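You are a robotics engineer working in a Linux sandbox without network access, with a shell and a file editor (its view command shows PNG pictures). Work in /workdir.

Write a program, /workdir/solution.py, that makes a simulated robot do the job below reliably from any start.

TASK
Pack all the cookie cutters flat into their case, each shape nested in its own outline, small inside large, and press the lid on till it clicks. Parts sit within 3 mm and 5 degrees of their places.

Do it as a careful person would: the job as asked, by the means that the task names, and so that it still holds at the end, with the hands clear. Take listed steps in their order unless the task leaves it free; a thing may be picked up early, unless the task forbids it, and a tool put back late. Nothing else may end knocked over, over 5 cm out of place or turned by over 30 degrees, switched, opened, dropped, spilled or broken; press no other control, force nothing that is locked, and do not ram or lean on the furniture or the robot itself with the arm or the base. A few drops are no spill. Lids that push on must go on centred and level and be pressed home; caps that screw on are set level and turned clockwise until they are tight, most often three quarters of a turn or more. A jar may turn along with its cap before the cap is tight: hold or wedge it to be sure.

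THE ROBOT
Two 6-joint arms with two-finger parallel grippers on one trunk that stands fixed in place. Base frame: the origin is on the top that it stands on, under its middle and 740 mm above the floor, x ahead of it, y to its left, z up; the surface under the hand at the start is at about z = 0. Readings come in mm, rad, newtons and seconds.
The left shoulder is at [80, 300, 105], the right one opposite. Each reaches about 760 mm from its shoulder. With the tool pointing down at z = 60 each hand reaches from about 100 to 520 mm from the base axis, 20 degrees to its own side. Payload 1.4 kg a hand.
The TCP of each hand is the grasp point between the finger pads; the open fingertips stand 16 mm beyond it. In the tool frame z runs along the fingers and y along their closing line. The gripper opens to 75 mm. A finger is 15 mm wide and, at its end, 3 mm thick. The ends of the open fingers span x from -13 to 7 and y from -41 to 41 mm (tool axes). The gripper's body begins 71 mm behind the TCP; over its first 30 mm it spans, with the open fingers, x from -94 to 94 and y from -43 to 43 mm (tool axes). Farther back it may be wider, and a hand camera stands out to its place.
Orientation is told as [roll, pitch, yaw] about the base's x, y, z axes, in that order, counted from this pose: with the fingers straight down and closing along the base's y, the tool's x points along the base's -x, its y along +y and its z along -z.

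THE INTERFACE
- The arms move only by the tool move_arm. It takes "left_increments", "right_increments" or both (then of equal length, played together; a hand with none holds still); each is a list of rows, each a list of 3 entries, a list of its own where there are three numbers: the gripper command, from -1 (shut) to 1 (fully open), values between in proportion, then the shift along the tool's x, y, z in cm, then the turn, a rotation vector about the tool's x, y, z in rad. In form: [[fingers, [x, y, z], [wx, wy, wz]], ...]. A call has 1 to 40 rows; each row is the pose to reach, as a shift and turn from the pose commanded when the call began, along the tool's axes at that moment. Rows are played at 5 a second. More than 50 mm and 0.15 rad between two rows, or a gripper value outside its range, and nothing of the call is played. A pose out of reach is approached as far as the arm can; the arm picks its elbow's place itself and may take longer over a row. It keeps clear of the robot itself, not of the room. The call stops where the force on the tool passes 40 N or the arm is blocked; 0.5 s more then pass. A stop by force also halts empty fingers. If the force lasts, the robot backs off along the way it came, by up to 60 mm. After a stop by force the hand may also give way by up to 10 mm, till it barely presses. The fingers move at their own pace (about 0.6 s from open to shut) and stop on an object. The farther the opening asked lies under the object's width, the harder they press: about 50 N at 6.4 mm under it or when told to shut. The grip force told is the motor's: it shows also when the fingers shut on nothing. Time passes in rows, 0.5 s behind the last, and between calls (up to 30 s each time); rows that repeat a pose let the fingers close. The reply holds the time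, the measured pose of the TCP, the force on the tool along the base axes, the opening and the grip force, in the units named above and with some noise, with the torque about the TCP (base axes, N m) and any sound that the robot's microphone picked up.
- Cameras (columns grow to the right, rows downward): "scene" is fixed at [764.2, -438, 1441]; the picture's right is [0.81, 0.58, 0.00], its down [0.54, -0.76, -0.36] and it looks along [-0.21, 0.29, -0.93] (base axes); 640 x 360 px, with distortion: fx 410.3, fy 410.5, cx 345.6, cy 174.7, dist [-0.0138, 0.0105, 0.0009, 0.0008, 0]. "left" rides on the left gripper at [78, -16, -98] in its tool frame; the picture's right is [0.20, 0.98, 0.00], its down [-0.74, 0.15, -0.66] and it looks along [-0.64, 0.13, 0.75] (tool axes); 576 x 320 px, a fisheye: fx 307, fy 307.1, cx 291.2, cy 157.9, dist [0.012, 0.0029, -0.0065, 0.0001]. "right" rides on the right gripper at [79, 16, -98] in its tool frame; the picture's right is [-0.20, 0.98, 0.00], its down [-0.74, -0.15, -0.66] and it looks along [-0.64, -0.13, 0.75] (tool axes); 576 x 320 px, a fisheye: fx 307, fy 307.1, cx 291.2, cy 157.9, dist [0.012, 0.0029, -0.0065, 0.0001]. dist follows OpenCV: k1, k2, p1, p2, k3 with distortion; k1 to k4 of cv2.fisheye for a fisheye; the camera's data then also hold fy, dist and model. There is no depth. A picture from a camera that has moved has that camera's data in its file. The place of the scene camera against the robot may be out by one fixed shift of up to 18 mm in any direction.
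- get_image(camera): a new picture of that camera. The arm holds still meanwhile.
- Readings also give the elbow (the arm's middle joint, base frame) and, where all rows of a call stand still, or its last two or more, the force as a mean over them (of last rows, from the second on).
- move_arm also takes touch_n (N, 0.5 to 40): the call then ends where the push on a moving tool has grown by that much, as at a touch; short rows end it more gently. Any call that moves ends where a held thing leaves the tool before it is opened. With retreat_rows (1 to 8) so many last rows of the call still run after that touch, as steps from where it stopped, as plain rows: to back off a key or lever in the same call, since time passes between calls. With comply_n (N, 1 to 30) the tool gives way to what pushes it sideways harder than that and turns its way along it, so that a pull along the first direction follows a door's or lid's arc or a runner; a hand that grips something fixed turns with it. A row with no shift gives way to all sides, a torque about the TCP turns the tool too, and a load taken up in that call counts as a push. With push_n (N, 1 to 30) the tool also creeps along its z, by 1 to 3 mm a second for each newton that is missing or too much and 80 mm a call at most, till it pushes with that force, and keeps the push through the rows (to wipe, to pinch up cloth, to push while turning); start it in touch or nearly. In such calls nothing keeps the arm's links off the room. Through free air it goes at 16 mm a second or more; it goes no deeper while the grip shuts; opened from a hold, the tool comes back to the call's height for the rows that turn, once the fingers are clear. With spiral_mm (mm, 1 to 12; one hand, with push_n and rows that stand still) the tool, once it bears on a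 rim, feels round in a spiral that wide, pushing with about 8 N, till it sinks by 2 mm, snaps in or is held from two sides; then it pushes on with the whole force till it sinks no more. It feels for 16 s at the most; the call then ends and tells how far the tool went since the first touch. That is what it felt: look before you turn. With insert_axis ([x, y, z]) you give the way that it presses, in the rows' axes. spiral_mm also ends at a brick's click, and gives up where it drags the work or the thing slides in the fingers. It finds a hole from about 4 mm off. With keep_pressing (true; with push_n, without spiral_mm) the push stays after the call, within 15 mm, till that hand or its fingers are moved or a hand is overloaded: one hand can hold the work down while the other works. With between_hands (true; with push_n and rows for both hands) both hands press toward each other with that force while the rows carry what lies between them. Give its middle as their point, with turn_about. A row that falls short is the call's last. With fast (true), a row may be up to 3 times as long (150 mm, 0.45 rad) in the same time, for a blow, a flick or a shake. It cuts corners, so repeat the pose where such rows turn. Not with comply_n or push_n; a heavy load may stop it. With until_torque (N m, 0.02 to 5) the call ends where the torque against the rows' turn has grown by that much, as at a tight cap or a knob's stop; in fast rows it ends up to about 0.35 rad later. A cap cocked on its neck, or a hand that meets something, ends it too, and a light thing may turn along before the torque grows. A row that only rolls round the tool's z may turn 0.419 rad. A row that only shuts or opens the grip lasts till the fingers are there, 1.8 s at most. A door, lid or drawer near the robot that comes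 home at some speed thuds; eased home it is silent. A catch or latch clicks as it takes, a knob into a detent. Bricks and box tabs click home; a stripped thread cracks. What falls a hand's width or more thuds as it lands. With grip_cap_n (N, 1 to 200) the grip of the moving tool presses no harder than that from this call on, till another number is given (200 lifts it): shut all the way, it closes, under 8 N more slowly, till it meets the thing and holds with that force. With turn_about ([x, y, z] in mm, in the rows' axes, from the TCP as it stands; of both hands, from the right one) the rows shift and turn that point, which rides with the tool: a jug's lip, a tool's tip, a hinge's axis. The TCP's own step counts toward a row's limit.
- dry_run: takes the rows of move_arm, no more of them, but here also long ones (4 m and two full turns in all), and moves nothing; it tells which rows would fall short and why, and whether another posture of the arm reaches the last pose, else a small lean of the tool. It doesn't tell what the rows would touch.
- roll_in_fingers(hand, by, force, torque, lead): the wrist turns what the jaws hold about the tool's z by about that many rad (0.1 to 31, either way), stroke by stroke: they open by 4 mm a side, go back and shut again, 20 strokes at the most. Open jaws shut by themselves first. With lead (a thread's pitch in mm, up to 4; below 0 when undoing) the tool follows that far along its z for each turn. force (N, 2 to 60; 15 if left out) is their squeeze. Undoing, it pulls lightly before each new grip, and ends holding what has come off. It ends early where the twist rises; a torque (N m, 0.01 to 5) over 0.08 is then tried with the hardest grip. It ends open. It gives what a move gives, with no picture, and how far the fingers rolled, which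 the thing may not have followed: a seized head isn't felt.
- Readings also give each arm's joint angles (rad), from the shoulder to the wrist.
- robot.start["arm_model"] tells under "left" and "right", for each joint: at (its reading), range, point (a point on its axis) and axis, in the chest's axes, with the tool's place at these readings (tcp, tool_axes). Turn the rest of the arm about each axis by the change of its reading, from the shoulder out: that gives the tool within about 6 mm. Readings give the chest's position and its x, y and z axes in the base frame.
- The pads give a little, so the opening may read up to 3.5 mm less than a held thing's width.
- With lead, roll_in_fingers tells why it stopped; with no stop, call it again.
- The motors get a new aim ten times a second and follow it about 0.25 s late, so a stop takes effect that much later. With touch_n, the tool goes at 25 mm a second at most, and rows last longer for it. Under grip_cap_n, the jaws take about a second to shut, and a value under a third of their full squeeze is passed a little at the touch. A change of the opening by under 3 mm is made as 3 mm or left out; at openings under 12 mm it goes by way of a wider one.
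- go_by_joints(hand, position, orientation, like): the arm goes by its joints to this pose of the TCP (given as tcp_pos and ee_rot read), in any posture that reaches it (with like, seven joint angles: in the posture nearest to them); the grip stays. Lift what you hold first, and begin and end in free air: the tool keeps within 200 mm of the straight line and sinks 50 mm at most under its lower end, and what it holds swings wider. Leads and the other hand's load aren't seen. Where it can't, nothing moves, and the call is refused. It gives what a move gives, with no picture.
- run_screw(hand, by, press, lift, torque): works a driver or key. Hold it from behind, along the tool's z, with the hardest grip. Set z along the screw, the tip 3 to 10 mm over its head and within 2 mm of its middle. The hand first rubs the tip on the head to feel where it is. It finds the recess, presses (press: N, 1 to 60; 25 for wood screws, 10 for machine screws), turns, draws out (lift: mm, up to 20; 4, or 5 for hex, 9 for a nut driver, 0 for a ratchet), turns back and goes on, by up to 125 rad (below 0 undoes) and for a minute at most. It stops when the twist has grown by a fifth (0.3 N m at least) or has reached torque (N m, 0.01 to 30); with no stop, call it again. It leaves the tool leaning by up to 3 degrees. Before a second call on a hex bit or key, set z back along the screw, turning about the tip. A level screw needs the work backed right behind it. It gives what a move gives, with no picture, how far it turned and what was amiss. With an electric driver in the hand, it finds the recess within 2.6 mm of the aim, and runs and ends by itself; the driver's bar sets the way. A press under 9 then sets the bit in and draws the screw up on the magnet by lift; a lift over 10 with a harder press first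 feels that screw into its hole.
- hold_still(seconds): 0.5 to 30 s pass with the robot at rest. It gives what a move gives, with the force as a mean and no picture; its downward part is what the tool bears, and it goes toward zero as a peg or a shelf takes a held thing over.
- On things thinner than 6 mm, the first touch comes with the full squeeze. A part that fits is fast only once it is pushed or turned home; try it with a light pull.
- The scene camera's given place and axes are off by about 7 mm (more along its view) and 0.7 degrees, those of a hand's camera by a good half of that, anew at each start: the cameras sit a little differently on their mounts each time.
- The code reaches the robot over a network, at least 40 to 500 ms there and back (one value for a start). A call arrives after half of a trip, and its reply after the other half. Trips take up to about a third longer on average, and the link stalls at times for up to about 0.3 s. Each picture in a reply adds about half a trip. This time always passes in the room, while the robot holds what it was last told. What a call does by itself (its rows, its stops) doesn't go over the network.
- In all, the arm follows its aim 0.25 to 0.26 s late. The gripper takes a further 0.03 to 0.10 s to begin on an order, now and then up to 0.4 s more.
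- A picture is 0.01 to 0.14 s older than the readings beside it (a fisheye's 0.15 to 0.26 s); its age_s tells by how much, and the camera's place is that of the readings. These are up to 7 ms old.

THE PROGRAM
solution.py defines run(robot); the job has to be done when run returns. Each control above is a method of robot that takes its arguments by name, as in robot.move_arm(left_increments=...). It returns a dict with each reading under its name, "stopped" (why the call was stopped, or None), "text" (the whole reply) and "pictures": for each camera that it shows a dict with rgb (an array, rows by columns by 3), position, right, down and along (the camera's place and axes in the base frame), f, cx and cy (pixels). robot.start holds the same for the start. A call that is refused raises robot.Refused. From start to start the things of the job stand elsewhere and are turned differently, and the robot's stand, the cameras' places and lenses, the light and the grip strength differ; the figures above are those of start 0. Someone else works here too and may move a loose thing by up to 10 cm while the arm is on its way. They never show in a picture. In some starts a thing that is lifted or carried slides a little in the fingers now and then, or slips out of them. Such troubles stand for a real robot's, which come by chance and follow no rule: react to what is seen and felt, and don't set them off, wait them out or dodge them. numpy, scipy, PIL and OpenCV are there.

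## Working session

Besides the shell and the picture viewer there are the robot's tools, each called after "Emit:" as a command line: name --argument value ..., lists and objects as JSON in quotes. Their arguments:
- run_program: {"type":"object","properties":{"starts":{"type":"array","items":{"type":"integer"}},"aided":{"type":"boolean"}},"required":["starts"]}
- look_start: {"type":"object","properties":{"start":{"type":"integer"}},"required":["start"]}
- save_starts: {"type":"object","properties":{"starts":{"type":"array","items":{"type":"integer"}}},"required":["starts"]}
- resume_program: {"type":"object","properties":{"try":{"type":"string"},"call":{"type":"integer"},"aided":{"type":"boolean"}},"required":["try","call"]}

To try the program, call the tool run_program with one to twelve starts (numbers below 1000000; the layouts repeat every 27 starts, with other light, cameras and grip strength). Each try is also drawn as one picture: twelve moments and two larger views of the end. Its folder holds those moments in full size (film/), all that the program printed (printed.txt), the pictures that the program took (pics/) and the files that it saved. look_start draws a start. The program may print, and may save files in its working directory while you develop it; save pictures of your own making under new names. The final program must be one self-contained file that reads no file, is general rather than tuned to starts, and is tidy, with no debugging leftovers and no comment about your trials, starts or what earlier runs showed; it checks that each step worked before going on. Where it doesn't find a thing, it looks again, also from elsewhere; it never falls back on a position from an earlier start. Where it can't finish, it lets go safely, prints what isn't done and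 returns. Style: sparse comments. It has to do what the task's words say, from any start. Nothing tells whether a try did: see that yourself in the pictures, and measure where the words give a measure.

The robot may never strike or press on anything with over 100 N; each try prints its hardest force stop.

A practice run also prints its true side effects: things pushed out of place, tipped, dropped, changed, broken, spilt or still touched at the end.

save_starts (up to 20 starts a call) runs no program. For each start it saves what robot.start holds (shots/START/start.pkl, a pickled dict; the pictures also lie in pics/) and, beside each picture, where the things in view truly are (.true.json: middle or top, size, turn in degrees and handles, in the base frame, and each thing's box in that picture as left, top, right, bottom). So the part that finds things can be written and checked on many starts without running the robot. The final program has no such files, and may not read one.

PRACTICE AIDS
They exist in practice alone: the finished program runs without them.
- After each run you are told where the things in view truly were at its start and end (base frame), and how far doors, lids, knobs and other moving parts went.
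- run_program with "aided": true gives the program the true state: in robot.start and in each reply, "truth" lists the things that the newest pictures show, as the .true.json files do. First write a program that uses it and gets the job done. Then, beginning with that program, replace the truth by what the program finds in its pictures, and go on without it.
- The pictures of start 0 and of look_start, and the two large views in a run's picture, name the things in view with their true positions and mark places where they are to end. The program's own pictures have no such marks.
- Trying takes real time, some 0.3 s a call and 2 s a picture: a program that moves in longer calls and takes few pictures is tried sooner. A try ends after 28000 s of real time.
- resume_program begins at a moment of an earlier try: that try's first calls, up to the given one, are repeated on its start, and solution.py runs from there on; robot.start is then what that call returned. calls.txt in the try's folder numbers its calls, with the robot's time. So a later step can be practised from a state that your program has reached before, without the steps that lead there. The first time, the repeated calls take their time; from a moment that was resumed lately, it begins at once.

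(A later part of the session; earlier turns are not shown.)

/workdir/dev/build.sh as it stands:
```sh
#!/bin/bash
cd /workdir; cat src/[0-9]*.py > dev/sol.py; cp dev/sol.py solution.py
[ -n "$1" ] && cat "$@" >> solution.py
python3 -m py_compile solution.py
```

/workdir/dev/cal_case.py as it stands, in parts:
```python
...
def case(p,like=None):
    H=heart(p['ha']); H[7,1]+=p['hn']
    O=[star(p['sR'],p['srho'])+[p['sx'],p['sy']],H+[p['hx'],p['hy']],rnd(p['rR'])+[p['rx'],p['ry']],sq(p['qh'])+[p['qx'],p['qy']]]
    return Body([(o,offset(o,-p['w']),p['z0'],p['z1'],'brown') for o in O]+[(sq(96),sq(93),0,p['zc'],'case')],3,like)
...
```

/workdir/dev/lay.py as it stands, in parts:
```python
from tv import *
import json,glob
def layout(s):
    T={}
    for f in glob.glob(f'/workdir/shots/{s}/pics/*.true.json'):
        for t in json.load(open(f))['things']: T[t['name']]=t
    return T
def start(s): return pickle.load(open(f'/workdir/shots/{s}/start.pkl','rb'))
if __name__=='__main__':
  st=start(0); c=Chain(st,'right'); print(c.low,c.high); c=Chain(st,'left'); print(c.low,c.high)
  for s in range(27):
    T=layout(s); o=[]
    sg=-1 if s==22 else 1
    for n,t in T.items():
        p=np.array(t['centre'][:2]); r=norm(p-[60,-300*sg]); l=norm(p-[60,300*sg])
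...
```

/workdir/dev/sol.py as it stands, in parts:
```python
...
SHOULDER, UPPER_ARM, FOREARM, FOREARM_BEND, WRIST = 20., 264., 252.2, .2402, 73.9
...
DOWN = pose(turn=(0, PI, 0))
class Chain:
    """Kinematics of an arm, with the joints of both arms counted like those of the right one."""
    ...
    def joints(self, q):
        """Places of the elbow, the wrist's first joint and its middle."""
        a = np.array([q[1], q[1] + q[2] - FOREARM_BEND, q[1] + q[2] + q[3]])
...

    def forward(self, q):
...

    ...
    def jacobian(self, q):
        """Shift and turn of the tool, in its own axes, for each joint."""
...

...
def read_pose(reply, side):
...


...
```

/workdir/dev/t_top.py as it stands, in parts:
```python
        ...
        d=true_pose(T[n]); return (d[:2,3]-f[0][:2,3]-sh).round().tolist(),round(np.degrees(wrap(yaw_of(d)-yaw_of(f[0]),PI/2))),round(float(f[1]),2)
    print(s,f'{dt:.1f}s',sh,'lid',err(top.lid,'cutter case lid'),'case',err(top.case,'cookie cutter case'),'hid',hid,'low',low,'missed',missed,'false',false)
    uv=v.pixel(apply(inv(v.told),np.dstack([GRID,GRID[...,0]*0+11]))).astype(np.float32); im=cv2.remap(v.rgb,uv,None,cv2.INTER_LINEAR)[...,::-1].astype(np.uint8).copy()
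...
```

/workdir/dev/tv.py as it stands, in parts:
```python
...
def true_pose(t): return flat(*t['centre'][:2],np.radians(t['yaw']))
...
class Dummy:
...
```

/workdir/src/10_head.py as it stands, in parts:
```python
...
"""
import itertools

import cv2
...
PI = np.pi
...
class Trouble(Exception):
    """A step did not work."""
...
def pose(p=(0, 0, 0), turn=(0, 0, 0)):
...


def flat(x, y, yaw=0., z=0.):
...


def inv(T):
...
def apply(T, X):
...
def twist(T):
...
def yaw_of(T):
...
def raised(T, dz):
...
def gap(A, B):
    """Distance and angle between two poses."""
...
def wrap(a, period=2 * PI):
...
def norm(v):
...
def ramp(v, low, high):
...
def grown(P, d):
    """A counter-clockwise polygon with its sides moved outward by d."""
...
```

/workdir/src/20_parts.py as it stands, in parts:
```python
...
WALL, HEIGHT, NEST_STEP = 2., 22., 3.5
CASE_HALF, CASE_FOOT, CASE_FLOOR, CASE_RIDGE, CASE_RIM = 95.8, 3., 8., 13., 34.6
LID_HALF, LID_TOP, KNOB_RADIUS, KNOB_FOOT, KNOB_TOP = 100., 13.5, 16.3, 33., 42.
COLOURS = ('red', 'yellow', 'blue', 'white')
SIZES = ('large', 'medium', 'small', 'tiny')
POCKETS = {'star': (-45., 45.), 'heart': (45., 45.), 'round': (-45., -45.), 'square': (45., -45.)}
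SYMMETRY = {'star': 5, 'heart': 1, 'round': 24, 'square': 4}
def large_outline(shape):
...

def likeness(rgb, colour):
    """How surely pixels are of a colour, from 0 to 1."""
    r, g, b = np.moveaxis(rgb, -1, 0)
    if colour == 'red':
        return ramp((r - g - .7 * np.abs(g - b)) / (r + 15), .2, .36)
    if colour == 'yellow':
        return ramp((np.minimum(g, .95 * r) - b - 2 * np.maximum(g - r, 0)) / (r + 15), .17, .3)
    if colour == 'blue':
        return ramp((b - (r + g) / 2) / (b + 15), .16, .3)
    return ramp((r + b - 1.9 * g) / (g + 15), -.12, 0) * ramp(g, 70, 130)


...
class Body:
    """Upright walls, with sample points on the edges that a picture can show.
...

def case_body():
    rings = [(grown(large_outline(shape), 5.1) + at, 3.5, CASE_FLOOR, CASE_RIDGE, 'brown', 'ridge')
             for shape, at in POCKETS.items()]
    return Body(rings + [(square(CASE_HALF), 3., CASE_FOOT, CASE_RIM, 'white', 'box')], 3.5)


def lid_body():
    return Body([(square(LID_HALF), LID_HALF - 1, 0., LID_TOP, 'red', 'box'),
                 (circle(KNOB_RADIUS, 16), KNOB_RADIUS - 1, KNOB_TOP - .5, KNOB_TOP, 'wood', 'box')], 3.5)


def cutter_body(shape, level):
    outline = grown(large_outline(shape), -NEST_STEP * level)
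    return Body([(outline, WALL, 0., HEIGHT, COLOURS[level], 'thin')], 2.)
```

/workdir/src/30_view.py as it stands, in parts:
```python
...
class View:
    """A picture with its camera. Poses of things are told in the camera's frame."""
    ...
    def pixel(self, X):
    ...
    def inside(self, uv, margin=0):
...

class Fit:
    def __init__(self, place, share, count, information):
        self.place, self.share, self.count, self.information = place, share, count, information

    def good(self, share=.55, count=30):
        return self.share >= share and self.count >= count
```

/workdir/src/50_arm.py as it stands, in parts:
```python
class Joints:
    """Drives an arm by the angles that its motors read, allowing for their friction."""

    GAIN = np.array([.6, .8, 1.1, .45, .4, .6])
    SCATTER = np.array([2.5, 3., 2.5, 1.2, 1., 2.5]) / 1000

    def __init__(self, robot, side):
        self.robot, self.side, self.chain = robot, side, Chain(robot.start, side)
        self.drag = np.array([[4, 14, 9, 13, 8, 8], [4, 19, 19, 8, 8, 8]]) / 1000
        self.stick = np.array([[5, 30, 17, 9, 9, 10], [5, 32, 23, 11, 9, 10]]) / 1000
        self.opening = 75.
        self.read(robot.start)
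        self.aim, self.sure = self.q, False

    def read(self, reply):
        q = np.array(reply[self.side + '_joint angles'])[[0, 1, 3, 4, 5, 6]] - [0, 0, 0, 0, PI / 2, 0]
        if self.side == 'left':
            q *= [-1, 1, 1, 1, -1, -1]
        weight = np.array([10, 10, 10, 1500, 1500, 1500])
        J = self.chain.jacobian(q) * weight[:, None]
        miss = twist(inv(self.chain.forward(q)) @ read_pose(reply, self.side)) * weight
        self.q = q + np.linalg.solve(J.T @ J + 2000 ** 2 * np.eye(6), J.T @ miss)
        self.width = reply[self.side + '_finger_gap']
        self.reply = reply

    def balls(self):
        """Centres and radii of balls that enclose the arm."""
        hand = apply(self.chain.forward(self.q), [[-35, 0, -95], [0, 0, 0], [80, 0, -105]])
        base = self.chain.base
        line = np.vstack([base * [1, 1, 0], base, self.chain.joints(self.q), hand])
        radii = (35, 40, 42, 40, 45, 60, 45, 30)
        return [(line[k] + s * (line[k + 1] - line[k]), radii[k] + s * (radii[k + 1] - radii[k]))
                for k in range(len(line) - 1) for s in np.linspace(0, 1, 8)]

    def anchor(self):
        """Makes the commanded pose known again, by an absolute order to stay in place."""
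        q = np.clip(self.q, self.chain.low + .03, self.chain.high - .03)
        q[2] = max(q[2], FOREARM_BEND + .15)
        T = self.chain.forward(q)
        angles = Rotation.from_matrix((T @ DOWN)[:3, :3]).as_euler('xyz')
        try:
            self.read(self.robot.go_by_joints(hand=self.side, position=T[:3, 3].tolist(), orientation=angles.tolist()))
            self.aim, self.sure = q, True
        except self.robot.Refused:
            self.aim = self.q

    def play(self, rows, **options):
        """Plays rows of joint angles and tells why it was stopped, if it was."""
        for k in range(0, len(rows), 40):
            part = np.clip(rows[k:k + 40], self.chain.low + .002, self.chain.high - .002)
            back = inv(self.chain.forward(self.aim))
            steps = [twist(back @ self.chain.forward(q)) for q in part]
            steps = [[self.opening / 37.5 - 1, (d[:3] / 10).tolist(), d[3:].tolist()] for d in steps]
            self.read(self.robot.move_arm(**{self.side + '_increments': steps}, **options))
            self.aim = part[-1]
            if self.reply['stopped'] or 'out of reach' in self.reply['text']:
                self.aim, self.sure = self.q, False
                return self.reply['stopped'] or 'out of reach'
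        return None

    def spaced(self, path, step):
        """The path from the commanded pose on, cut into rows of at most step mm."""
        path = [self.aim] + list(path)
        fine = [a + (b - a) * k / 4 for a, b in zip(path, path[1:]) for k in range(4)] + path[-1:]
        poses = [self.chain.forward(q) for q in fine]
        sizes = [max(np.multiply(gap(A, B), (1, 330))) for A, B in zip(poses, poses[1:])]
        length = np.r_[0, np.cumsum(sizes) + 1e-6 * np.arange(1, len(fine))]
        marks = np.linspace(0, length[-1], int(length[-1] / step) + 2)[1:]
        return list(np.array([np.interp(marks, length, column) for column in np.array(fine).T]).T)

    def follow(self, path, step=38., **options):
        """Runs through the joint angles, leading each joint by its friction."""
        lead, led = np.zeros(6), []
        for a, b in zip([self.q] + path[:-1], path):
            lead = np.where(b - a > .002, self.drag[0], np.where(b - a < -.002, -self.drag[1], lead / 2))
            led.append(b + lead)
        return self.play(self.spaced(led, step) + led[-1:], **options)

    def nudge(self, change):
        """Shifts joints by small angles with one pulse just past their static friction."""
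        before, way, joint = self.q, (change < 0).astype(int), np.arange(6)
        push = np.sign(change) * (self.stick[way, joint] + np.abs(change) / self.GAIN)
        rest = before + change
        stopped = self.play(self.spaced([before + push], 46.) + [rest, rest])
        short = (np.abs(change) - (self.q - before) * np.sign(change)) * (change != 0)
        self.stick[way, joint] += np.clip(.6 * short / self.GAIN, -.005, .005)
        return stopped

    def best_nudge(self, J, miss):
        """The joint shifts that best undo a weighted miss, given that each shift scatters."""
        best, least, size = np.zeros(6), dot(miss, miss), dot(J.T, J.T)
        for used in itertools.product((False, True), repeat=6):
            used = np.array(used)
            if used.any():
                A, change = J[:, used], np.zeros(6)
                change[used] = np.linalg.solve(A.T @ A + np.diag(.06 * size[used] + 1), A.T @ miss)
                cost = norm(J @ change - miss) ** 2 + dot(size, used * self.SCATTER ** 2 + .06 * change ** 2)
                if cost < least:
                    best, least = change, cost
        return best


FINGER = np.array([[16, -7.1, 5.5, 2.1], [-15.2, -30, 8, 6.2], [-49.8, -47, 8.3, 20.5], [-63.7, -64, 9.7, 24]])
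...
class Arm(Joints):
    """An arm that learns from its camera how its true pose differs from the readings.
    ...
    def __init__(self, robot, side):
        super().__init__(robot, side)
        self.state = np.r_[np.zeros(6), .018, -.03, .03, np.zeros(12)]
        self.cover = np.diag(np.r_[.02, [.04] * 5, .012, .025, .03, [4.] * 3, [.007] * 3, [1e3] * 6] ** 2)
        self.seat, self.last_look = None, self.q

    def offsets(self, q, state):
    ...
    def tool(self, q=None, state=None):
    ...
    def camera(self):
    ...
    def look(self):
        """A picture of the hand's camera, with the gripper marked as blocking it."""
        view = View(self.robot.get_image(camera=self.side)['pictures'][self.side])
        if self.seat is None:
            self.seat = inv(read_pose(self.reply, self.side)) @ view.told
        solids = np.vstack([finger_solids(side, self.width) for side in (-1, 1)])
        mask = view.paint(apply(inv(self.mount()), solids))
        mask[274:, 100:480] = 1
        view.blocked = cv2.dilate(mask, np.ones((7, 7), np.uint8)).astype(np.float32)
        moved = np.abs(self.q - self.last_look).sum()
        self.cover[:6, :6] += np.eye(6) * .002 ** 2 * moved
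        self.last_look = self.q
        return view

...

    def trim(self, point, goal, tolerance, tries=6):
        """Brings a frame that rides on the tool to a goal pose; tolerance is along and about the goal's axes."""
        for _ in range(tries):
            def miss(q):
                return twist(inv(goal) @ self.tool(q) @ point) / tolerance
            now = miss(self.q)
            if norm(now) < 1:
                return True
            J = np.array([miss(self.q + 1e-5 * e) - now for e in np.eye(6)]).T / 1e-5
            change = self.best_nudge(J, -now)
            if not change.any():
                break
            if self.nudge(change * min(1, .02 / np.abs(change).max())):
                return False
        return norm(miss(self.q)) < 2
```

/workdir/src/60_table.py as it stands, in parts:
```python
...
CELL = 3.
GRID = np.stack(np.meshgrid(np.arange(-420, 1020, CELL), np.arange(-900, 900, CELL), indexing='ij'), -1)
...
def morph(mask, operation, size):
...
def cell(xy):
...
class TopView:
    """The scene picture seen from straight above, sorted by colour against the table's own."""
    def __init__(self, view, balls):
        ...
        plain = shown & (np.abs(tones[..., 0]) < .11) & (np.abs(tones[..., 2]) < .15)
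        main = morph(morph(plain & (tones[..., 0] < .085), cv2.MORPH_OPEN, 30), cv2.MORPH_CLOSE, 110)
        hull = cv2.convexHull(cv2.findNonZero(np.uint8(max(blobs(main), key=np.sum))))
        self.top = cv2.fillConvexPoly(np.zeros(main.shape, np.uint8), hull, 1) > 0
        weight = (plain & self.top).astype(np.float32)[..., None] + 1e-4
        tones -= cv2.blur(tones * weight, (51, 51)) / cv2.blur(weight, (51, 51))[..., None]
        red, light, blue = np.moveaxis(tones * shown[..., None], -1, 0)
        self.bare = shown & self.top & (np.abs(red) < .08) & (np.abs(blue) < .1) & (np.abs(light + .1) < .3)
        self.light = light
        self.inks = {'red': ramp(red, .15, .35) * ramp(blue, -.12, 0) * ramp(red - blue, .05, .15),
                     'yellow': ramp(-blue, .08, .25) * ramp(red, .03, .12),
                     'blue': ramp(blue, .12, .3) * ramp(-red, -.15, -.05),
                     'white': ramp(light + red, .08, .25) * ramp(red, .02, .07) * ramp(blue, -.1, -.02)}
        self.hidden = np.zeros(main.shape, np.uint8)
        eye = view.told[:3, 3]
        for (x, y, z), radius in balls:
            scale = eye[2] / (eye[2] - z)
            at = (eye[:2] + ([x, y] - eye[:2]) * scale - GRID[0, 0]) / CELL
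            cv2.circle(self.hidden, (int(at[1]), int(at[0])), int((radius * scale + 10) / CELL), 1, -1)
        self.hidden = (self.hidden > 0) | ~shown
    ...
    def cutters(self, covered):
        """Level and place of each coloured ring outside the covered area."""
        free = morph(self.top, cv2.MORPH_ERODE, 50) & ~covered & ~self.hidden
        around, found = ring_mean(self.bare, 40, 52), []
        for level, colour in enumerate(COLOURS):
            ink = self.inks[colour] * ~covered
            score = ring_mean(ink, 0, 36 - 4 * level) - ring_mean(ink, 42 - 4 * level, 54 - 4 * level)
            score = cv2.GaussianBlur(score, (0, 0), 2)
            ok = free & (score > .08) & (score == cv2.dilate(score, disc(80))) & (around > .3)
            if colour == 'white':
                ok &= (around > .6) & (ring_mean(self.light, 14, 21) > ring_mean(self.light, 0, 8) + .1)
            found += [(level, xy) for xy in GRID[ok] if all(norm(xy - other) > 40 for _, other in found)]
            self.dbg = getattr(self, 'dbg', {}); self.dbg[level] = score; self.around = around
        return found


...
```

```bash
cd /workdir
python3 - <<'E'
s=open('/workdir/src/60_table.py').read()
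s=s.replace("            self.dbg = getattr(self, 'dbg', {}); self.dbg[level] = score; self.around = around\n","")
s=s.replace("score > .08","score > .13")
s=s.replace('''        self.light = light
''','''        self.light = light
        outside = cv2.distanceTransform(np.uint8(~self.top), cv2.DIST_L2, 3) * CELL
        self.overhang = outside * np.where(shown, 1, .3)
''')
open('/workdir/src/60_table.py','w').write(s)

s=open('/workdir/src/10_head.py').read()
s=s.replace("import itertools\n","import functools\nimport itertools\n")
open('/workdir/src/10_head.py','w').write(s)

s=open('/workdir/src/20_parts.py').read()
s=s.replace('''def likeness(''','''def outline_of(shape, level):
    return grown(large_outline(shape), -NEST_STEP * level)


def likeness(''')
s=s.replace('''def case_body''','''@functools.lru_cache(None)
def case_body''').replace('''def lid_body''','''@functools.lru_cache(None)
def lid_body''').replace('''def cutter_body(shape, level):
    outline = grown(large_outline(shape), -NEST_STEP * level)
    return Body([(outline, WALL''','''@functools.lru_cache(None)
def cutter_body(shape, level):
    return Body([(outline_of(shape, level), WALL''')
open('/workdir/src/20_parts.py','w').write(s)

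s=open('/workdir/src/30_view.py').read()
s=s.replace('''

class Fit:''','''
    def guess_cutters(self, camera, level, shapes, near, radius, foot, covers):
        """Shapes and poses whose silhouettes match the level's colour around a point, the best first."""
        scale, half = 1.5, 48
        span = np.arange(-radius // scale - half, radius // scale + half + 1) * scale
        grid = near + np.stack(np.meshgrid(span, span), -1)
        X = apply(inv(camera), np.dstack([grid, grid[..., 0] * 0 + foot + HEIGHT]))
        uv = self.pixel(X).astype(np.float32)
        shown = self.inside(uv) & (cv2.remap(self.blocked, uv, None, cv2.INTER_NEAREST) == 0) & ~covers(grid)
        ink = (likeness(cv2.remap(self.rgb, uv, None, cv2.INTER_LINEAR), COLOURS[level]) * shown).astype(np.float32)
        balance = np.float32(1.5 * ink - .5 * shown)
        aside = norm(grid - near)[half:-half, half:-half] / radius
        shrink, middle = HEIGHT / (camera[2, 3] - foot), near
        for _ in range(2):
            guesses = []
            for shape in shapes:
                for yaw in np.arange(0, 2 * PI / SYMMETRY[shape] - .01, PI / 12):
                    top = grown(outline_of(shape, level), -1) @ flat(0, 0, yaw)[:2, :2].T
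                    rings = [top + s * shrink * (camera[:2, 3] - middle - top) for s in np.linspace(0, 1, 14)]
                    rings = [np.int32((ring / scale + half) * 16) for ring in rings]
                    mask = cv2.polylines(np.zeros((2 * half + 1,) * 2, np.uint8), rings, True, 1, 2, shift=4)
                    halo = np.float32(cv2.dilate(mask, np.ones((11, 11), np.uint8)) - mask)
                    score = (cv2.matchTemplate(balance, np.float32(mask), cv2.TM_CCORR)
                             - cv2.matchTemplate(ink, halo, cv2.TM_CCORR)) / mask.sum() - .15 * aside
                    at = grid[half:-half, half:-half].reshape(-1, 2)[score.argmax()]
                    guesses.append((score.max(), shape, flat(*at, yaw, foot)))
            guesses.sort(key=lambda guess: -guess[0])
            middle = guesses[0][2][:2, 3]
        return [guess[1:] for guess in guesses if guess[0] > max(.1, guesses[0][0] - .25)]


class Fit:''')
open('/workdir/src/30_view.py','w').write(s)

s=open('/workdir/src/50_arm.py').read()
a=s.index("class Joints:"); b=s.index("    def best_nudge")
s=s[:a]+'''class Joints:
    """Drives an arm by its joint angles, allowing for the friction and the play of its gears."""

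    PLAY = np.array([2.6, 0, 0, 1, 3.5, 3.5]) / 1000
    GAIN = np.array([.6, .8, 1.1, .45, .4, .6])
    SCATTER = np.array([2.5, 3., 2.5, 1.2, 1.5, 2.5]) / 1000

    def __init__(self, robot, side):
        self.robot, self.side, self.chain = robot, side, Chain(robot.start, side)
        self.drag = np.array([[4, 14, 9, 9, 8, 8], [4, 19, 19, 9, 8, 8]]) / 1000
        self.stick = np.array([[5, 30, 17, 9, 9, 10], [5, 32, 23, 11, 9, 10]]) / 1000
        self.opening, self.q = 75., np.zeros(6)
        self.read(robot.start)
        self.aim, self.sure = self.motor, False

    def read(self, reply):
        q = np.array(reply[self.side + '_joint angles'])[[0, 1, 3, 4, 5, 6]] - [0, 0, 0, 0, PI / 2, 0]
        if self.side == 'left':
            q *= [-1, 1, 1, 1, -1, -1]
        weight = np.array([10, 10, 10, 1500, 1500, 1500])
        J = self.chain.jacobian(q) * weight[:, None]
        miss = twist(inv(self.chain.forward(q)) @ read_pose(reply, self.side)) * weight
        self.motor = q + np.linalg.solve(J.T @ J + 2000 ** 2 * np.eye(6), J.T @ miss)
        self.q = np.clip(self.q, self.motor - self.PLAY, self.motor + self.PLAY)
        self.width = reply[self.side + '_finger_gap']
        self.reply = reply

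    def balls(self, q):
        """Centres and radii of balls that enclose the arm."""
        hand = apply(self.chain.forward(q), [[-35, 0, -95], [0, 0, 0], [80, 0, -105]])
        line = np.vstack([self.chain.base * [1, 1, 0], self.chain.base, self.chain.joints(q), hand])
        line = np.c_[line, (35, 40, 42, 40, 45, 60, 40, 30)]
        return (line[:-1] + np.linspace(0, 1, 7)[:, None, None] * np.diff(line, axis=0)).reshape(-1, 4)

    def anchor(self):
        """Makes the commanded pose known again, by an absolute order to stay in place."""
        q = np.clip(self.motor, self.chain.low + .03, self.chain.high - .03)
        q[2] = max(q[2], FOREARM_BEND + .15)
        T = self.chain.forward(q)
        angles = Rotation.from_matrix((T @ DOWN)[:3, :3]).as_euler('xyz')
        try:
            self.read(self.robot.go_by_joints(hand=self.side, position=T[:3, 3].tolist(), orientation=angles.tolist()))
            self.aim, self.sure = q, True
        except self.robot.Refused as e:
            log('anchor refused', e)  #D
            pass

    def rows(self, path):
        back = inv(self.chain.forward(self.aim))
        steps = [twist(back @ self.chain.forward(q)) for q in path]
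        return {self.side + '_increments': [[self.opening / 37.5 - 1, list(d[:3] / 10), list(d[3:])] for d in steps]}

    def can_run(self, path):
        return 'short' not in self.robot.dry_run(**self.rows(path[::-(len(path) // 30 + 1)][::-1]))['text']

    def play(self, path, **options):
        """Plays joint angles as rows and tells whether they ran to their end."""
        for k in range(0, len(path), 40):
            part = np.clip(path[k:k + 40], self.chain.low + .002, self.chain.high - .002)
            self.read(self.robot.move_arm(**self.rows(part), **options))
            self.aim = part[-1]
            if self.reply['stopped'] or 'out of reach' in self.reply['text'] or 'short' in self.reply['text']:
                log('STOP', self.reply['text'][:400])  #D
                self.aim, self.sure = self.motor, False
                return False
        return True

    def grip(self, opening, **options):
        self.opening = min(opening, 75.)
        self.play([self.aim], **options)

    def spaced(self, path, step):
        """The path from the commanded pose on, cut into rows of at most step mm."""
        path = [self.aim] + list(path)
        fine = [a + (b - a) * k / 4 for a, b in zip(path, path[1:]) for k in range(4)] + path[-1:]
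        poses = [self.chain.forward(q) for q in fine]
        sizes = [max(np.multiply(gap(A, B), (1, 330))) for A, B in zip(poses, poses[1:])]
        length = np.r_[0, np.cumsum(sizes) + 1e-6 * np.arange(1, len(fine))]
        marks = np.linspace(0, length[-1], int(length[-1] / step) + 2)[1:]
        return list(np.array([np.interp(marks, length, column) for column in np.array(fine).T]).T)

    def follow(self, path, step=38., free=True, **options):
        """Runs through joint angles, leading each joint by its friction, which it learns in free air."""
        link, way, led, joint = self.q, np.zeros(6), [], np.arange(6)
        for q in path:
            change = q - link
            way = np.where(np.abs(change) > .002, np.sign(change), way)
            link = np.where(np.abs(change) > .002, q, link)
            led.append(q + way * (self.drag[(way < 0).astype(int), joint] + self.PLAY))
        self.q = self.q - 10 * way
        done = self.play(self.spaced(led, step) + led[-1:], **options)
        log('follow', (self.q - path[-1]) * 1000, way.astype(int), quiet=True)  #D
        if done and free:
            short = (path[-1] - self.q) * way * (np.abs(change) > .008)
            self.drag[(way < 0).astype(int), joint] += np.clip(.3 * short, -.003, .003)
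        return done

    def nudge(self, change):
        """Shifts joints by small angles with one pulse just past their static friction."""
        before, sign, way, joint = self.motor, np.sign(change), (change < 0).astype(int), np.arange(6)
        turn = np.where(change != 0, self.q + change + sign * self.PLAY - before, 0)
        push = sign * self.stick[way, joint] + turn / self.GAIN
        done = self.play(self.spaced([before + push], 46.) + [before + turn] * 2)
        short = (before + turn - self.motor) * sign
        log('nudge', turn * 1000, (self.motor - before) * 1000, quiet=True)  #D
        self.stick[way, joint] = np.clip(self.stick[way, joint] + np.clip(.5 * short / self.GAIN, -.004, .004), 0, .06)
        return done

'''+s[b:]
s=s.replace("        view = View(self.robot.get_image(camera=self.side)['pictures'][self.side])\n        if self.seat is None:\n            self.seat = inv(read_pose(self.reply, self.side)) @ view.told\n",
"        view = View(self.robot.get_image(camera=self.side)['pictures'][self.side])\n        if not self.seated:\n            self.seat, self.seated = inv(read_pose(self.reply, self.side)) @ view.told, True\n")
s=s.replace("        self.seat, self.last_look = None, self.q\n","        self.seat, self.seated = pose((79, 16 if side == 'right' else -16, -98)), False\n        self.last_look = self.q\n")
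a=s.index("    def trim(")
s=s[:a]+'''    def miss(self, point, goal, q=None):
        """How a frame that rides on the tool lies off a goal, along and about the goal's axes."""
        return twist(inv(goal) @ self.tool(q) @ point)

    def edge_toward(self, point, goal, tolerance, stride=7.):
        """One nudge toward the goal, by at most stride along its z. False if there is nothing to gain."""
        now = self.miss(point, goal)
        J = np.array([self.miss(point, goal, self.q + 1e-5 * e) - now for e in np.eye(6)]).T / 1e-5
        now[2] = np.clip(now[2], -stride, stride)
        change = self.best_nudge(J / np.c_[tolerance], -now / tolerance)
        if change.any() and not self.nudge(change * min(1, .04 / np.abs(change).max())):
            raise Trouble('the arm was stopped')
        return change.any()

    def trim(self, point, goal, tolerance, tries=4):
        """Nudges on till the readings have the frame within the tolerance of the goal."""
        for _ in range(tries):
            if norm(self.miss(point, goal) / tolerance) < 1 or not self.edge_toward(point, goal, tolerance):
                break


'''
open('/workdir/src/50_arm.py','w').write(s)
E
cat > src/62_plan.py <<'E'
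# ---------------------------------------------------------------- what stands where

POLE = np.array([[15 - .28 * z, 0, z, 36 if z < 50 else 22] for z in range(0, 900, 20)])
PAD = pose((-2, 0, 12))
GRIP_HEIGHT = 14.


def hand_pose(x, y, z, yaw, tilt):
    """The tool with the middle of its pads at x, y, z, its fingers leaning toward the yaw."""
    return flat(x, y, yaw, z) @ pose(turn=(0, -tilt, 0)) @ DOWN @ inv(PAD)


@functools.lru_cache(None)
def grips(shape, level):
    """The outside grips on a cutter: where the pads go, closing along y, and the width there."""
    P = outline_of(shape, level)
    P = (P + np.linspace(0, 1, 40)[:, None, None] * (np.roll(P, -1, 0) - P)).reshape(-1, 2)
    middle, first, count = {'star': (0, 0, 10), 'heart': (-2.55, PI / 4, 4),
                            'round': (0, 0, 24), 'square': (0, 0, 4)}[shape]
    found = []
    for yaw in first + np.arange(count) * 2 * PI / count:
        T = flat(0, middle, yaw)
        x, y = ((P - T[:2, 3]) @ T[:2, :2]).T
        y = y[np.abs(x) < 7.5]
        found.append((T @ flat(0, (y.max() + y.min()) / 2), y.max() - y.min()))
    return found


@functools.lru_cache(None)
def hand_points(side, width):
    """Points on the hand in the tool's frame, each with the room that it wants."""
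    rows = []
    for z in (16, 11, 6, 0, -7, -15, -26, -38, -50, -64):
        back, front, thick = (np.interp(-z, -FINGER[:, 0], FINGER[:, k]) for k in (1, 2, 3))
        rows += [(x, way * (width / 2 + y), z, 2.5 + max(-z, 0) / 16)
                 for x in np.linspace(back, front, 3 + (z < -20) * 2) for y in (0, thick + .8) for way in (-1, 1)]
    rows += [(x, y, z, 6) for x in np.linspace(-94, 15, 7) for y in np.linspace(-43, 43, 5) for z in (-71, -101)
             if abs(y) > 40 or x in (-94, 15)]
    aside = 17.5 if side == 'right' else -17.5
    return np.array(rows + [(86, aside, -107, 23), (55, aside / 2, -115, 18), (-44, 0, -130, 45), (-44, 0, -166, 45)])


class Cutter:
    """A cutter; its shape is known once a hand's camera has seen it."""

    def __init__(self, level, place, shape=None):
        self.level, self.place, self.shape, self.tries = level, place, shape, 0

    @property
    def body(self):
        return cutter_body(self.shape, self.level)

    @property
    def radius(self):
        return norm(outline_of(self.shape, self.level)).max() if self.shape else 39 - 4.5 * self.level

    def __str__(self):
        return f'{SIZES[self.level]} {self.shape or COLOURS[self.level]} cutter'


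class Table:
    """The things on the table. Packed cutters are told in the case's frame, from the innermost on."""

    def __init__(self):
        self.case = self.lid = self.top = None
        self.loose, self.nests = [], {shape: [] for shape in POCKETS}
        self.shifts = []

    def shift(self):
        """What is to be added to places in the scene picture."""
        return np.median(self.shifts, axis=0) if self.shifts else np.zeros(2)

    def covers(self, xy, margin=0., case=True):
        squares = [(self.lid, LID_HALF), (self.case if case else None, CASE_HALF)]
        covered = np.zeros(xy.shape[:-1], bool)
        for place, half in squares:
            if place is not None:
                covered |= np.abs((xy - place[:2, 3]) @ place[:2, :2]).max(-1) < half + margin
        return covered

    def update(self, top):
        """Takes in a scene picture; what it hides stays as it was."""
        self.top, shift = top, self.shift()
        for name, (place, share) in (('lid', top.lid), ('case', top.case)):
            known = getattr(self, name)
            if place is not None:
                place = flat(*shift) @ place
                if known is None and share > .35:
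                    setattr(self, name, place)
                elif share > .68 and norm((place - known)[:2, 3]) > 28:
                    log('scene moves', name, share, place[:2, 3], known[:2, 3])  #D
                    setattr(self, name, place @ flat(0, 0, yaw_of(known) - yaw_of(place)
                                                     + wrap(yaw_of(place) - yaw_of(known), PI / 2)))
        spots = [(level, xy + shift) for level, xy in top.cutters(self.covers(GRID + shift, 12))]
        empty, kept = morph(top.bare, cv2.MORPH_ERODE, 30) & ~top.hidden, []
        for cutter in self.loose:
            at = cutter.place[:2, 3]
            same = [spot for spot in spots if spot[0] == cutter.level and norm(spot[1] - at) < 32]
            if same and not cutter.shape:
                cutter.place = flat(*same[0][1])
            spots = [spot for spot in spots if all(spot is not other for other in same)]
            if same or not empty[cell(at - shift)]:
                kept.append(cutter)
        self.loose = kept + [Cutter(level, flat(*xy)) for level, xy in spots]

    def seat(self, shape, turns=0):
        return flat(*POCKETS[shape], turns * 2 * PI / SYMMETRY[shape], CASE_FLOOR)

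    def room(self, X, skip=()):
        """How far points stay from the table and from the things on it."""
        z = X[:, 2]
        discs = [(*c.place[:2, 3], c.radius, c.place[2, 3] + HEIGHT) for c in self.loose if c not in skip]
        discs += [(*(self.case @ nest[-1].place)[:2, 3], nest[-1].radius, CASE_FLOOR + HEIGHT)
                  for shape, nest in self.nests.items() if nest and shape not in skip]
        room = z
        if 'case' not in skip:
            out = np.abs(apply(inv(self.case), X)[:, :2]).max(1) - CASE_HALF
            room = np.min([z, np.maximum(np.abs(out + 1.5) - 1.5, z - CASE_RIM), np.maximum(out, z - CASE_RIDGE + 2)], 0)
        if self.lid is not None and 'lid' not in skip:
            out = np.abs(apply(inv(self.lid), X)[:, :2]).max(1) - LID_HALF
            room = np.minimum(room, np.maximum(out, z - self.lid[2, 3] - LID_TOP))
            if 'knob' not in skip:
                discs.append((*self.lid[:2, 3], KNOB_RADIUS, self.lid[2, 3] + KNOB_TOP))
        if discs:
            x, y, radius, top = np.array(discs).T
            room = np.minimum(room, np.maximum(np.hypot(X[:, :1] - x, X[:, 1:2] - y) - radius, X[:, 2:] - top).min(1))
        return room


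class Planner:
    """Rates poses of the working arm and finds ways between them."""

    TRAVEL_HEIGHT = 52.

    def __init__(self, arm, idle, table):
        self.arm, self.idle, self.table = arm, idle, table
        self.load = np.zeros((0, 4))

    def polar(self, xy):
        d = xy - self.arm.chain.base[:2]
        return np.arctan2(d[1], d[0]), norm(d)

    def points(self, T, width):
        P = np.vstack([hand_points(self.arm.side, round(width)), self.load])
        return apply(T, P[:, :3]), P[:, 3]

    def clear_of_robot(self, q, X, want):
        """How far the arm stays from the pole, the other arm and its own foot."""
        tall = np.vstack([POLE, self.idle.balls(self.idle.q)])
        P = np.vstack([np.c_[X, want][want > 4], self.arm.balls(q).reshape(7, 7, 4)[:, 2:4].reshape(-1, 4)])
        tall = tall[norm(tall[:, :3] - X[0]) < 480]
        room = (norm(P[:, None, :3] - tall[:, :3]) - P[:, 3:] - tall[:, 3]).min(initial=99)
        off = X - self.arm.chain.base * [1, 1, 0]
        column = np.maximum(norm(off[:, :2]) - 45, X[:, 2] - 150)
        plate = np.maximum((np.abs(off[:, :2]) - [36, 100]).max(1), X[:, 2] - 20)
        return min(room, (np.minimum(column, plate) - want).min())

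    def rate(self, T, width, skip=(), least=.04):
        """The cost of a pose of the tool: infinite where it is out of reach or the hand would touch something."""
        q = self.arm.angles(T)
        margin = self.arm.chain.margin(q)
        if margin < least:
            return np.inf
        X, want = self.points(T, width)
        hand = slice(len(X) - len(self.load))
        room = min((self.table.room(X[hand], skip) - want[hand]).min(), self.clear_of_robot(q, X, want))
        if room < 0:
            return np.inf
        overhang = self.table.top.overhang[cell(X[:, :2] - self.table.shift())].max()
        return 2 * ramp(-margin, -.25, 0) ** 2 + 2 / (1 + room) + overhang / 30

    def lifted(self, q, rise):
        """Straight up where the arm can, else by the shoulder alone."""
        T = self.arm.tool(q)
        up = self.arm.angles(raised(T, rise))
        if self.arm.chain.margin(up) > min(.03, self.arm.chain.margin(q) - .005):
            return up
        return q - np.array([0, rise / max(self.polar(T[:2, 3])[1], 250), 0, 0, 0, 0])

    def lowest(self, q):
        X, want = self.points(self.arm.tool(q), self.arm.width)
        return (X[:, 2] - np.maximum(want - 6, 0)).min()

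    def climb(self, q):
        rise = self.TRAVEL_HEIGHT - self.lowest(q)
        return [q] + [self.lifted(q, h) for h in np.linspace(0, rise, int(rise / 12) + 2)[1:]] if rise > 2 else [q]

    def across(self, stops):
        """Joint angles that pass through the stops and stay level between them."""
        path = []
        for a, b in zip(stops, stops[1:]):
            low = self.lowest(a), self.lowest(b)
            for s in np.linspace(0, 1, int(np.abs(b - a).max() / .12) + 2)[1:]:
                q = a + s * (b - a)
                path.append(self.lifted(q, low[0] + s * (low[1] - low[0]) - self.lowest(q)) if s < 1 else q)
        return path

    def route(self, start, goal):
        """A clear way up, across and down, or None."""
        up, down = self.climb(start), self.climb(goal)[::-1]
        for between in itertools.chain([[]], self.detours(up[-1], down[0])):
            path = self.across([up[-1]] + between + [down[0]])
            if all(self.arm.chain.margin(q) > 0 and self.clear_of_robot(q, *self.points(self.arm.tool(q), 75)) > 0
                   for q in path):
                return up[1:] + path + down[1:]
        return None

    def detours(self, a, b):
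        """Stops for ways that keep nearer to the arm's foot or farther from it."""
        base = self.arm.chain.base
        for radius, roll in itertools.product((240, 170, 130, 330), (0, 1.5, -1.5)):
            stops = [self.arm.angles(hand_pose(base[0] + radius * np.cos(q[0]), base[1] + radius * np.sin(q[0]),
                                               85, q[0] + roll, 0)) for q in (a, b)]
            yield stops

    def viewpoints(self, target):
        """Poses from which the camera has a point in open view, the better ones first."""
        swing, found = self.polar(target[:2])[0], []
        for roll, tilt, z, gaze in itertools.product((0, .8, -.8, 1.6, -1.6), (0, .25, .5, -.3), (70, 105, 150, 200), (.47, .62)):
            T = hand_pose(0, 0, z, swing + roll, tilt)
            eye, ray = apply(T, self.arm.seat[:3, 3]), T[:3, :3] @ [-np.sin(gaze), 0, np.cos(gaze)]
            distance = (target[2] - eye[2]) / ray[2]
            T[:2, 3] += (target - eye - distance * ray)[:2]
            found.append((distance / 100 + 2 * max(gaze + tilt - .5, 0) + .4 * abs(roll) + abs(tilt), T))
        found = [(cost + self.rate(T, 75), T) for cost, T in found]
        return [T for cost, T in sorted(found, key=lambda f: f[0]) if cost < np.inf]

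    def grasps(self, cutter, place, skip, tilts):
        """The cost of each grip of a cutter that stands at a place, at each tilt of the hand."""
        return np.array([[self.rate(place @ T @ hand_pose(0, 0, GRIP_HEIGHT, 0, tilt), min(width + 14, 75), skip)
                          for tilt in tilts] for T, width in grips(cutter.shape, cutter.level)])

    def picks(self, cutter, place):
        """Ways to pick a cutter up, as cost, pose in the tool's frame and width; first those that fit its pocket too."""
        tilts = np.array([-.6, -.45, -.3, -.15, 0, .15, .3, .42, .54, .64, .72, .79])
        pick = self.grasps(cutter, place, [cutter], tilts) + 2 * np.abs(tilts)
        put = self.grasps(cutter, self.table.case @ self.table.seat(cutter.shape), [cutter, cutter.shape], tilts)
        put += np.where(np.abs(tilts + .02) < .45, 3 * np.abs(tilts + .1), np.inf)
        kinds = len(put) // SYMMETRY[cutter.shape]
        cost = pick + np.minimum([put[k % kinds::kinds].min(0) for k in range(len(put))], 50)
        found = []
        for k, j in zip(*np.unravel_index(np.argsort(cost, axis=None)[:min(np.isfinite(cost).sum(), 16)], cost.shape)):
            T, width = grips(cutter.shape, cutter.level)[k]
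            found.append((cost[k, j], inv(T @ hand_pose(0, 0, GRIP_HEIGHT, 0, tilts[j])), width))
        return found


E
cat > dev/t_plan.py <<'E'
from lay import *
import sys,time
def world(s):
    st=start(s); T=layout(s); side='left' if s==22 else 'right'
    arm=Arm(Dummy(st),side); idle=Arm(Dummy(st),'right' if s==22 else 'left'); idle.q=idle.angles(hand_pose(260,idle.chain.base[1],110,0,0)); tb=Table()
    tb.update(TopView(View(st['pictures']['scene']),np.vstack([POLE,arm.balls(arm.q),idle.balls(idle.motor)])))
    tb.case=true_pose(T['cookie cutter case']) if 'cookie cutter case' in T else flat(*tb.case[:2,3],-PI/4); tb.lid=true_pose(T['cutter case lid'])
    tb.loose=[Cutter(SIZES.index(n.split()[0]),true_pose(t),n.split()[1]) for n,t in T.items() if n.endswith('cutter')]
    return arm,tb,Planner(arm,idle,tb)
if __name__=='__main__':
  for s in [int(a) for a in sys.argv[1:]] or range(27):
    arm,tb,P=world(s); o=[]; t0=time.time()
    home=arm.angles(P.viewpoints(np.r_[tb.case[:2,3],10])[0])
    for c in sorted(tb.loose,key=lambda c:-c.level):
        pk=P.picks(c,c.place); az,r=P.polar(c.place[:2,3]); vp=P.viewpoints(np.r_[c.place[:2,3],11])
        if not vp: o.append(f'NOVIEW {c} r{r:.0f}')
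        if not pk: o.append(f'NONE {c} r{r:.0f}')
        elif pk[0][0]>50: o.append(f'stage {c} r{r:.0f}')
        if pk and P.route(home,arm.angles(c.place@inv(pk[0][1]))) is None: o.append(f'NOROUTE {c} r{r:.0f}')
        tb.loose.remove(c); tb.nests[c.shape].append(Cutter(c.level,tb.seat(c.shape),c.shape))
    print(s,f'{time.time()-t0:.0f}s','; '.join(o).replace(' cutter',''),flush=True)
E
cat > src/15_log.py <<'E'
np.set_printoptions(precision=1, suppress=True, linewidth=200)  #D
LINES = []  #D
def log(*a, quiet=False): LINES.append(' '.join(f'{x:.2f}' if isinstance(x, (float, np.floating)) else str(x) for x in a))  #D
E
dev/build.sh; cd dev; python3 t_plan.py
```

```text
Traceback (most recent call last):
  File "/workdir/dev/t_plan.py", line 12, in <module>
    arm,tb,P=world(s); o=[]; t0=time.time()
             ~~~~~^^^
  File "/workdir/dev/t_plan.py", line 6, in world
    tb.update(TopView(View(st['pictures']['scene']),np.vstack([POLE,arm.balls(arm.q),idle.balls(idle.motor)])))
              ~~~~~~~^^^^^^^^^^^^^^^^^^^^^^^^^^^^^^^^^^^^^^^^^^^^^^^^^^^^^^^^^^^^^^^^^^^^^^^^^^^^^^^^^^^^^^^^^
  File "/workdir/dev/sol.py", line 809, in __init__
    for (x, y, z), radius in balls:
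        ^^^^^^^^^^^^^^^^^
ValueError: too many values to unpack (expected 2)
```

```bash
cd /workdir; sed -i 's/for (x, y, z), radius in balls:/for x, y, z, radius in balls:/' src/60_table.py; dev/build.sh; cd dev; (python3 t_plan.py $(seq 0 13) > /tmp/p1 2>&1 &  python3 t_plan.py $(seq 14 26) > /tmp/p2 2>&1; wait); cat /tmp/p1 /tmp/p2
```

```text
0 5s stage small heart r598; stage large round r585; NONE large square r648
1 5s stage medium heart r584; stage large heart r433
2 3s NONE large round r676
3 5s NONE small round r697; NONE large round r761
4 4s stage small heart r618; stage small square r584
5 4s stage small star r622
6 5s stage small star r594; stage small heart r460; NONE small round r681; NOROUTE small square r526; NONE large round r756; NONE large square r670
7 5s NONE small heart r668; stage small round r598; NONE large round r677
8 4s NONE small round r697
9 4s stage small heart r573; stage small round r644; stage large heart r567
10 4s stage small heart r588; NONE large round r717
11 4s stage small round r607; NONE large square r715
12 6s stage small square r582; stage large round r600
13 4s stage small round r599; stage large star r543; NOROUTE large star r543; stage large square r633
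14 7s NONE small round r659
15 5s stage medium heart r604
16 4s stage tiny round r587; stage large heart r612; stage large round r597
17 4s NONE small heart r630; NONE small round r743
18 4s stage small round r610
19 5s stage small square r564; NOROUTE medium heart r513
20 5s stage small square r572; stage medium heart r497; stage large round r593
21 5s NONE small heart r721; NONE small round r733; stage large star r564; NOROUTE large star r564; NONE large round r672; stage large square r573
22 4s NONE medium star r756
23 5s stage small round r612
24 6s 
25 4s stage small square r583; stage medium star r644
26 4s NONE tiny round r602
```

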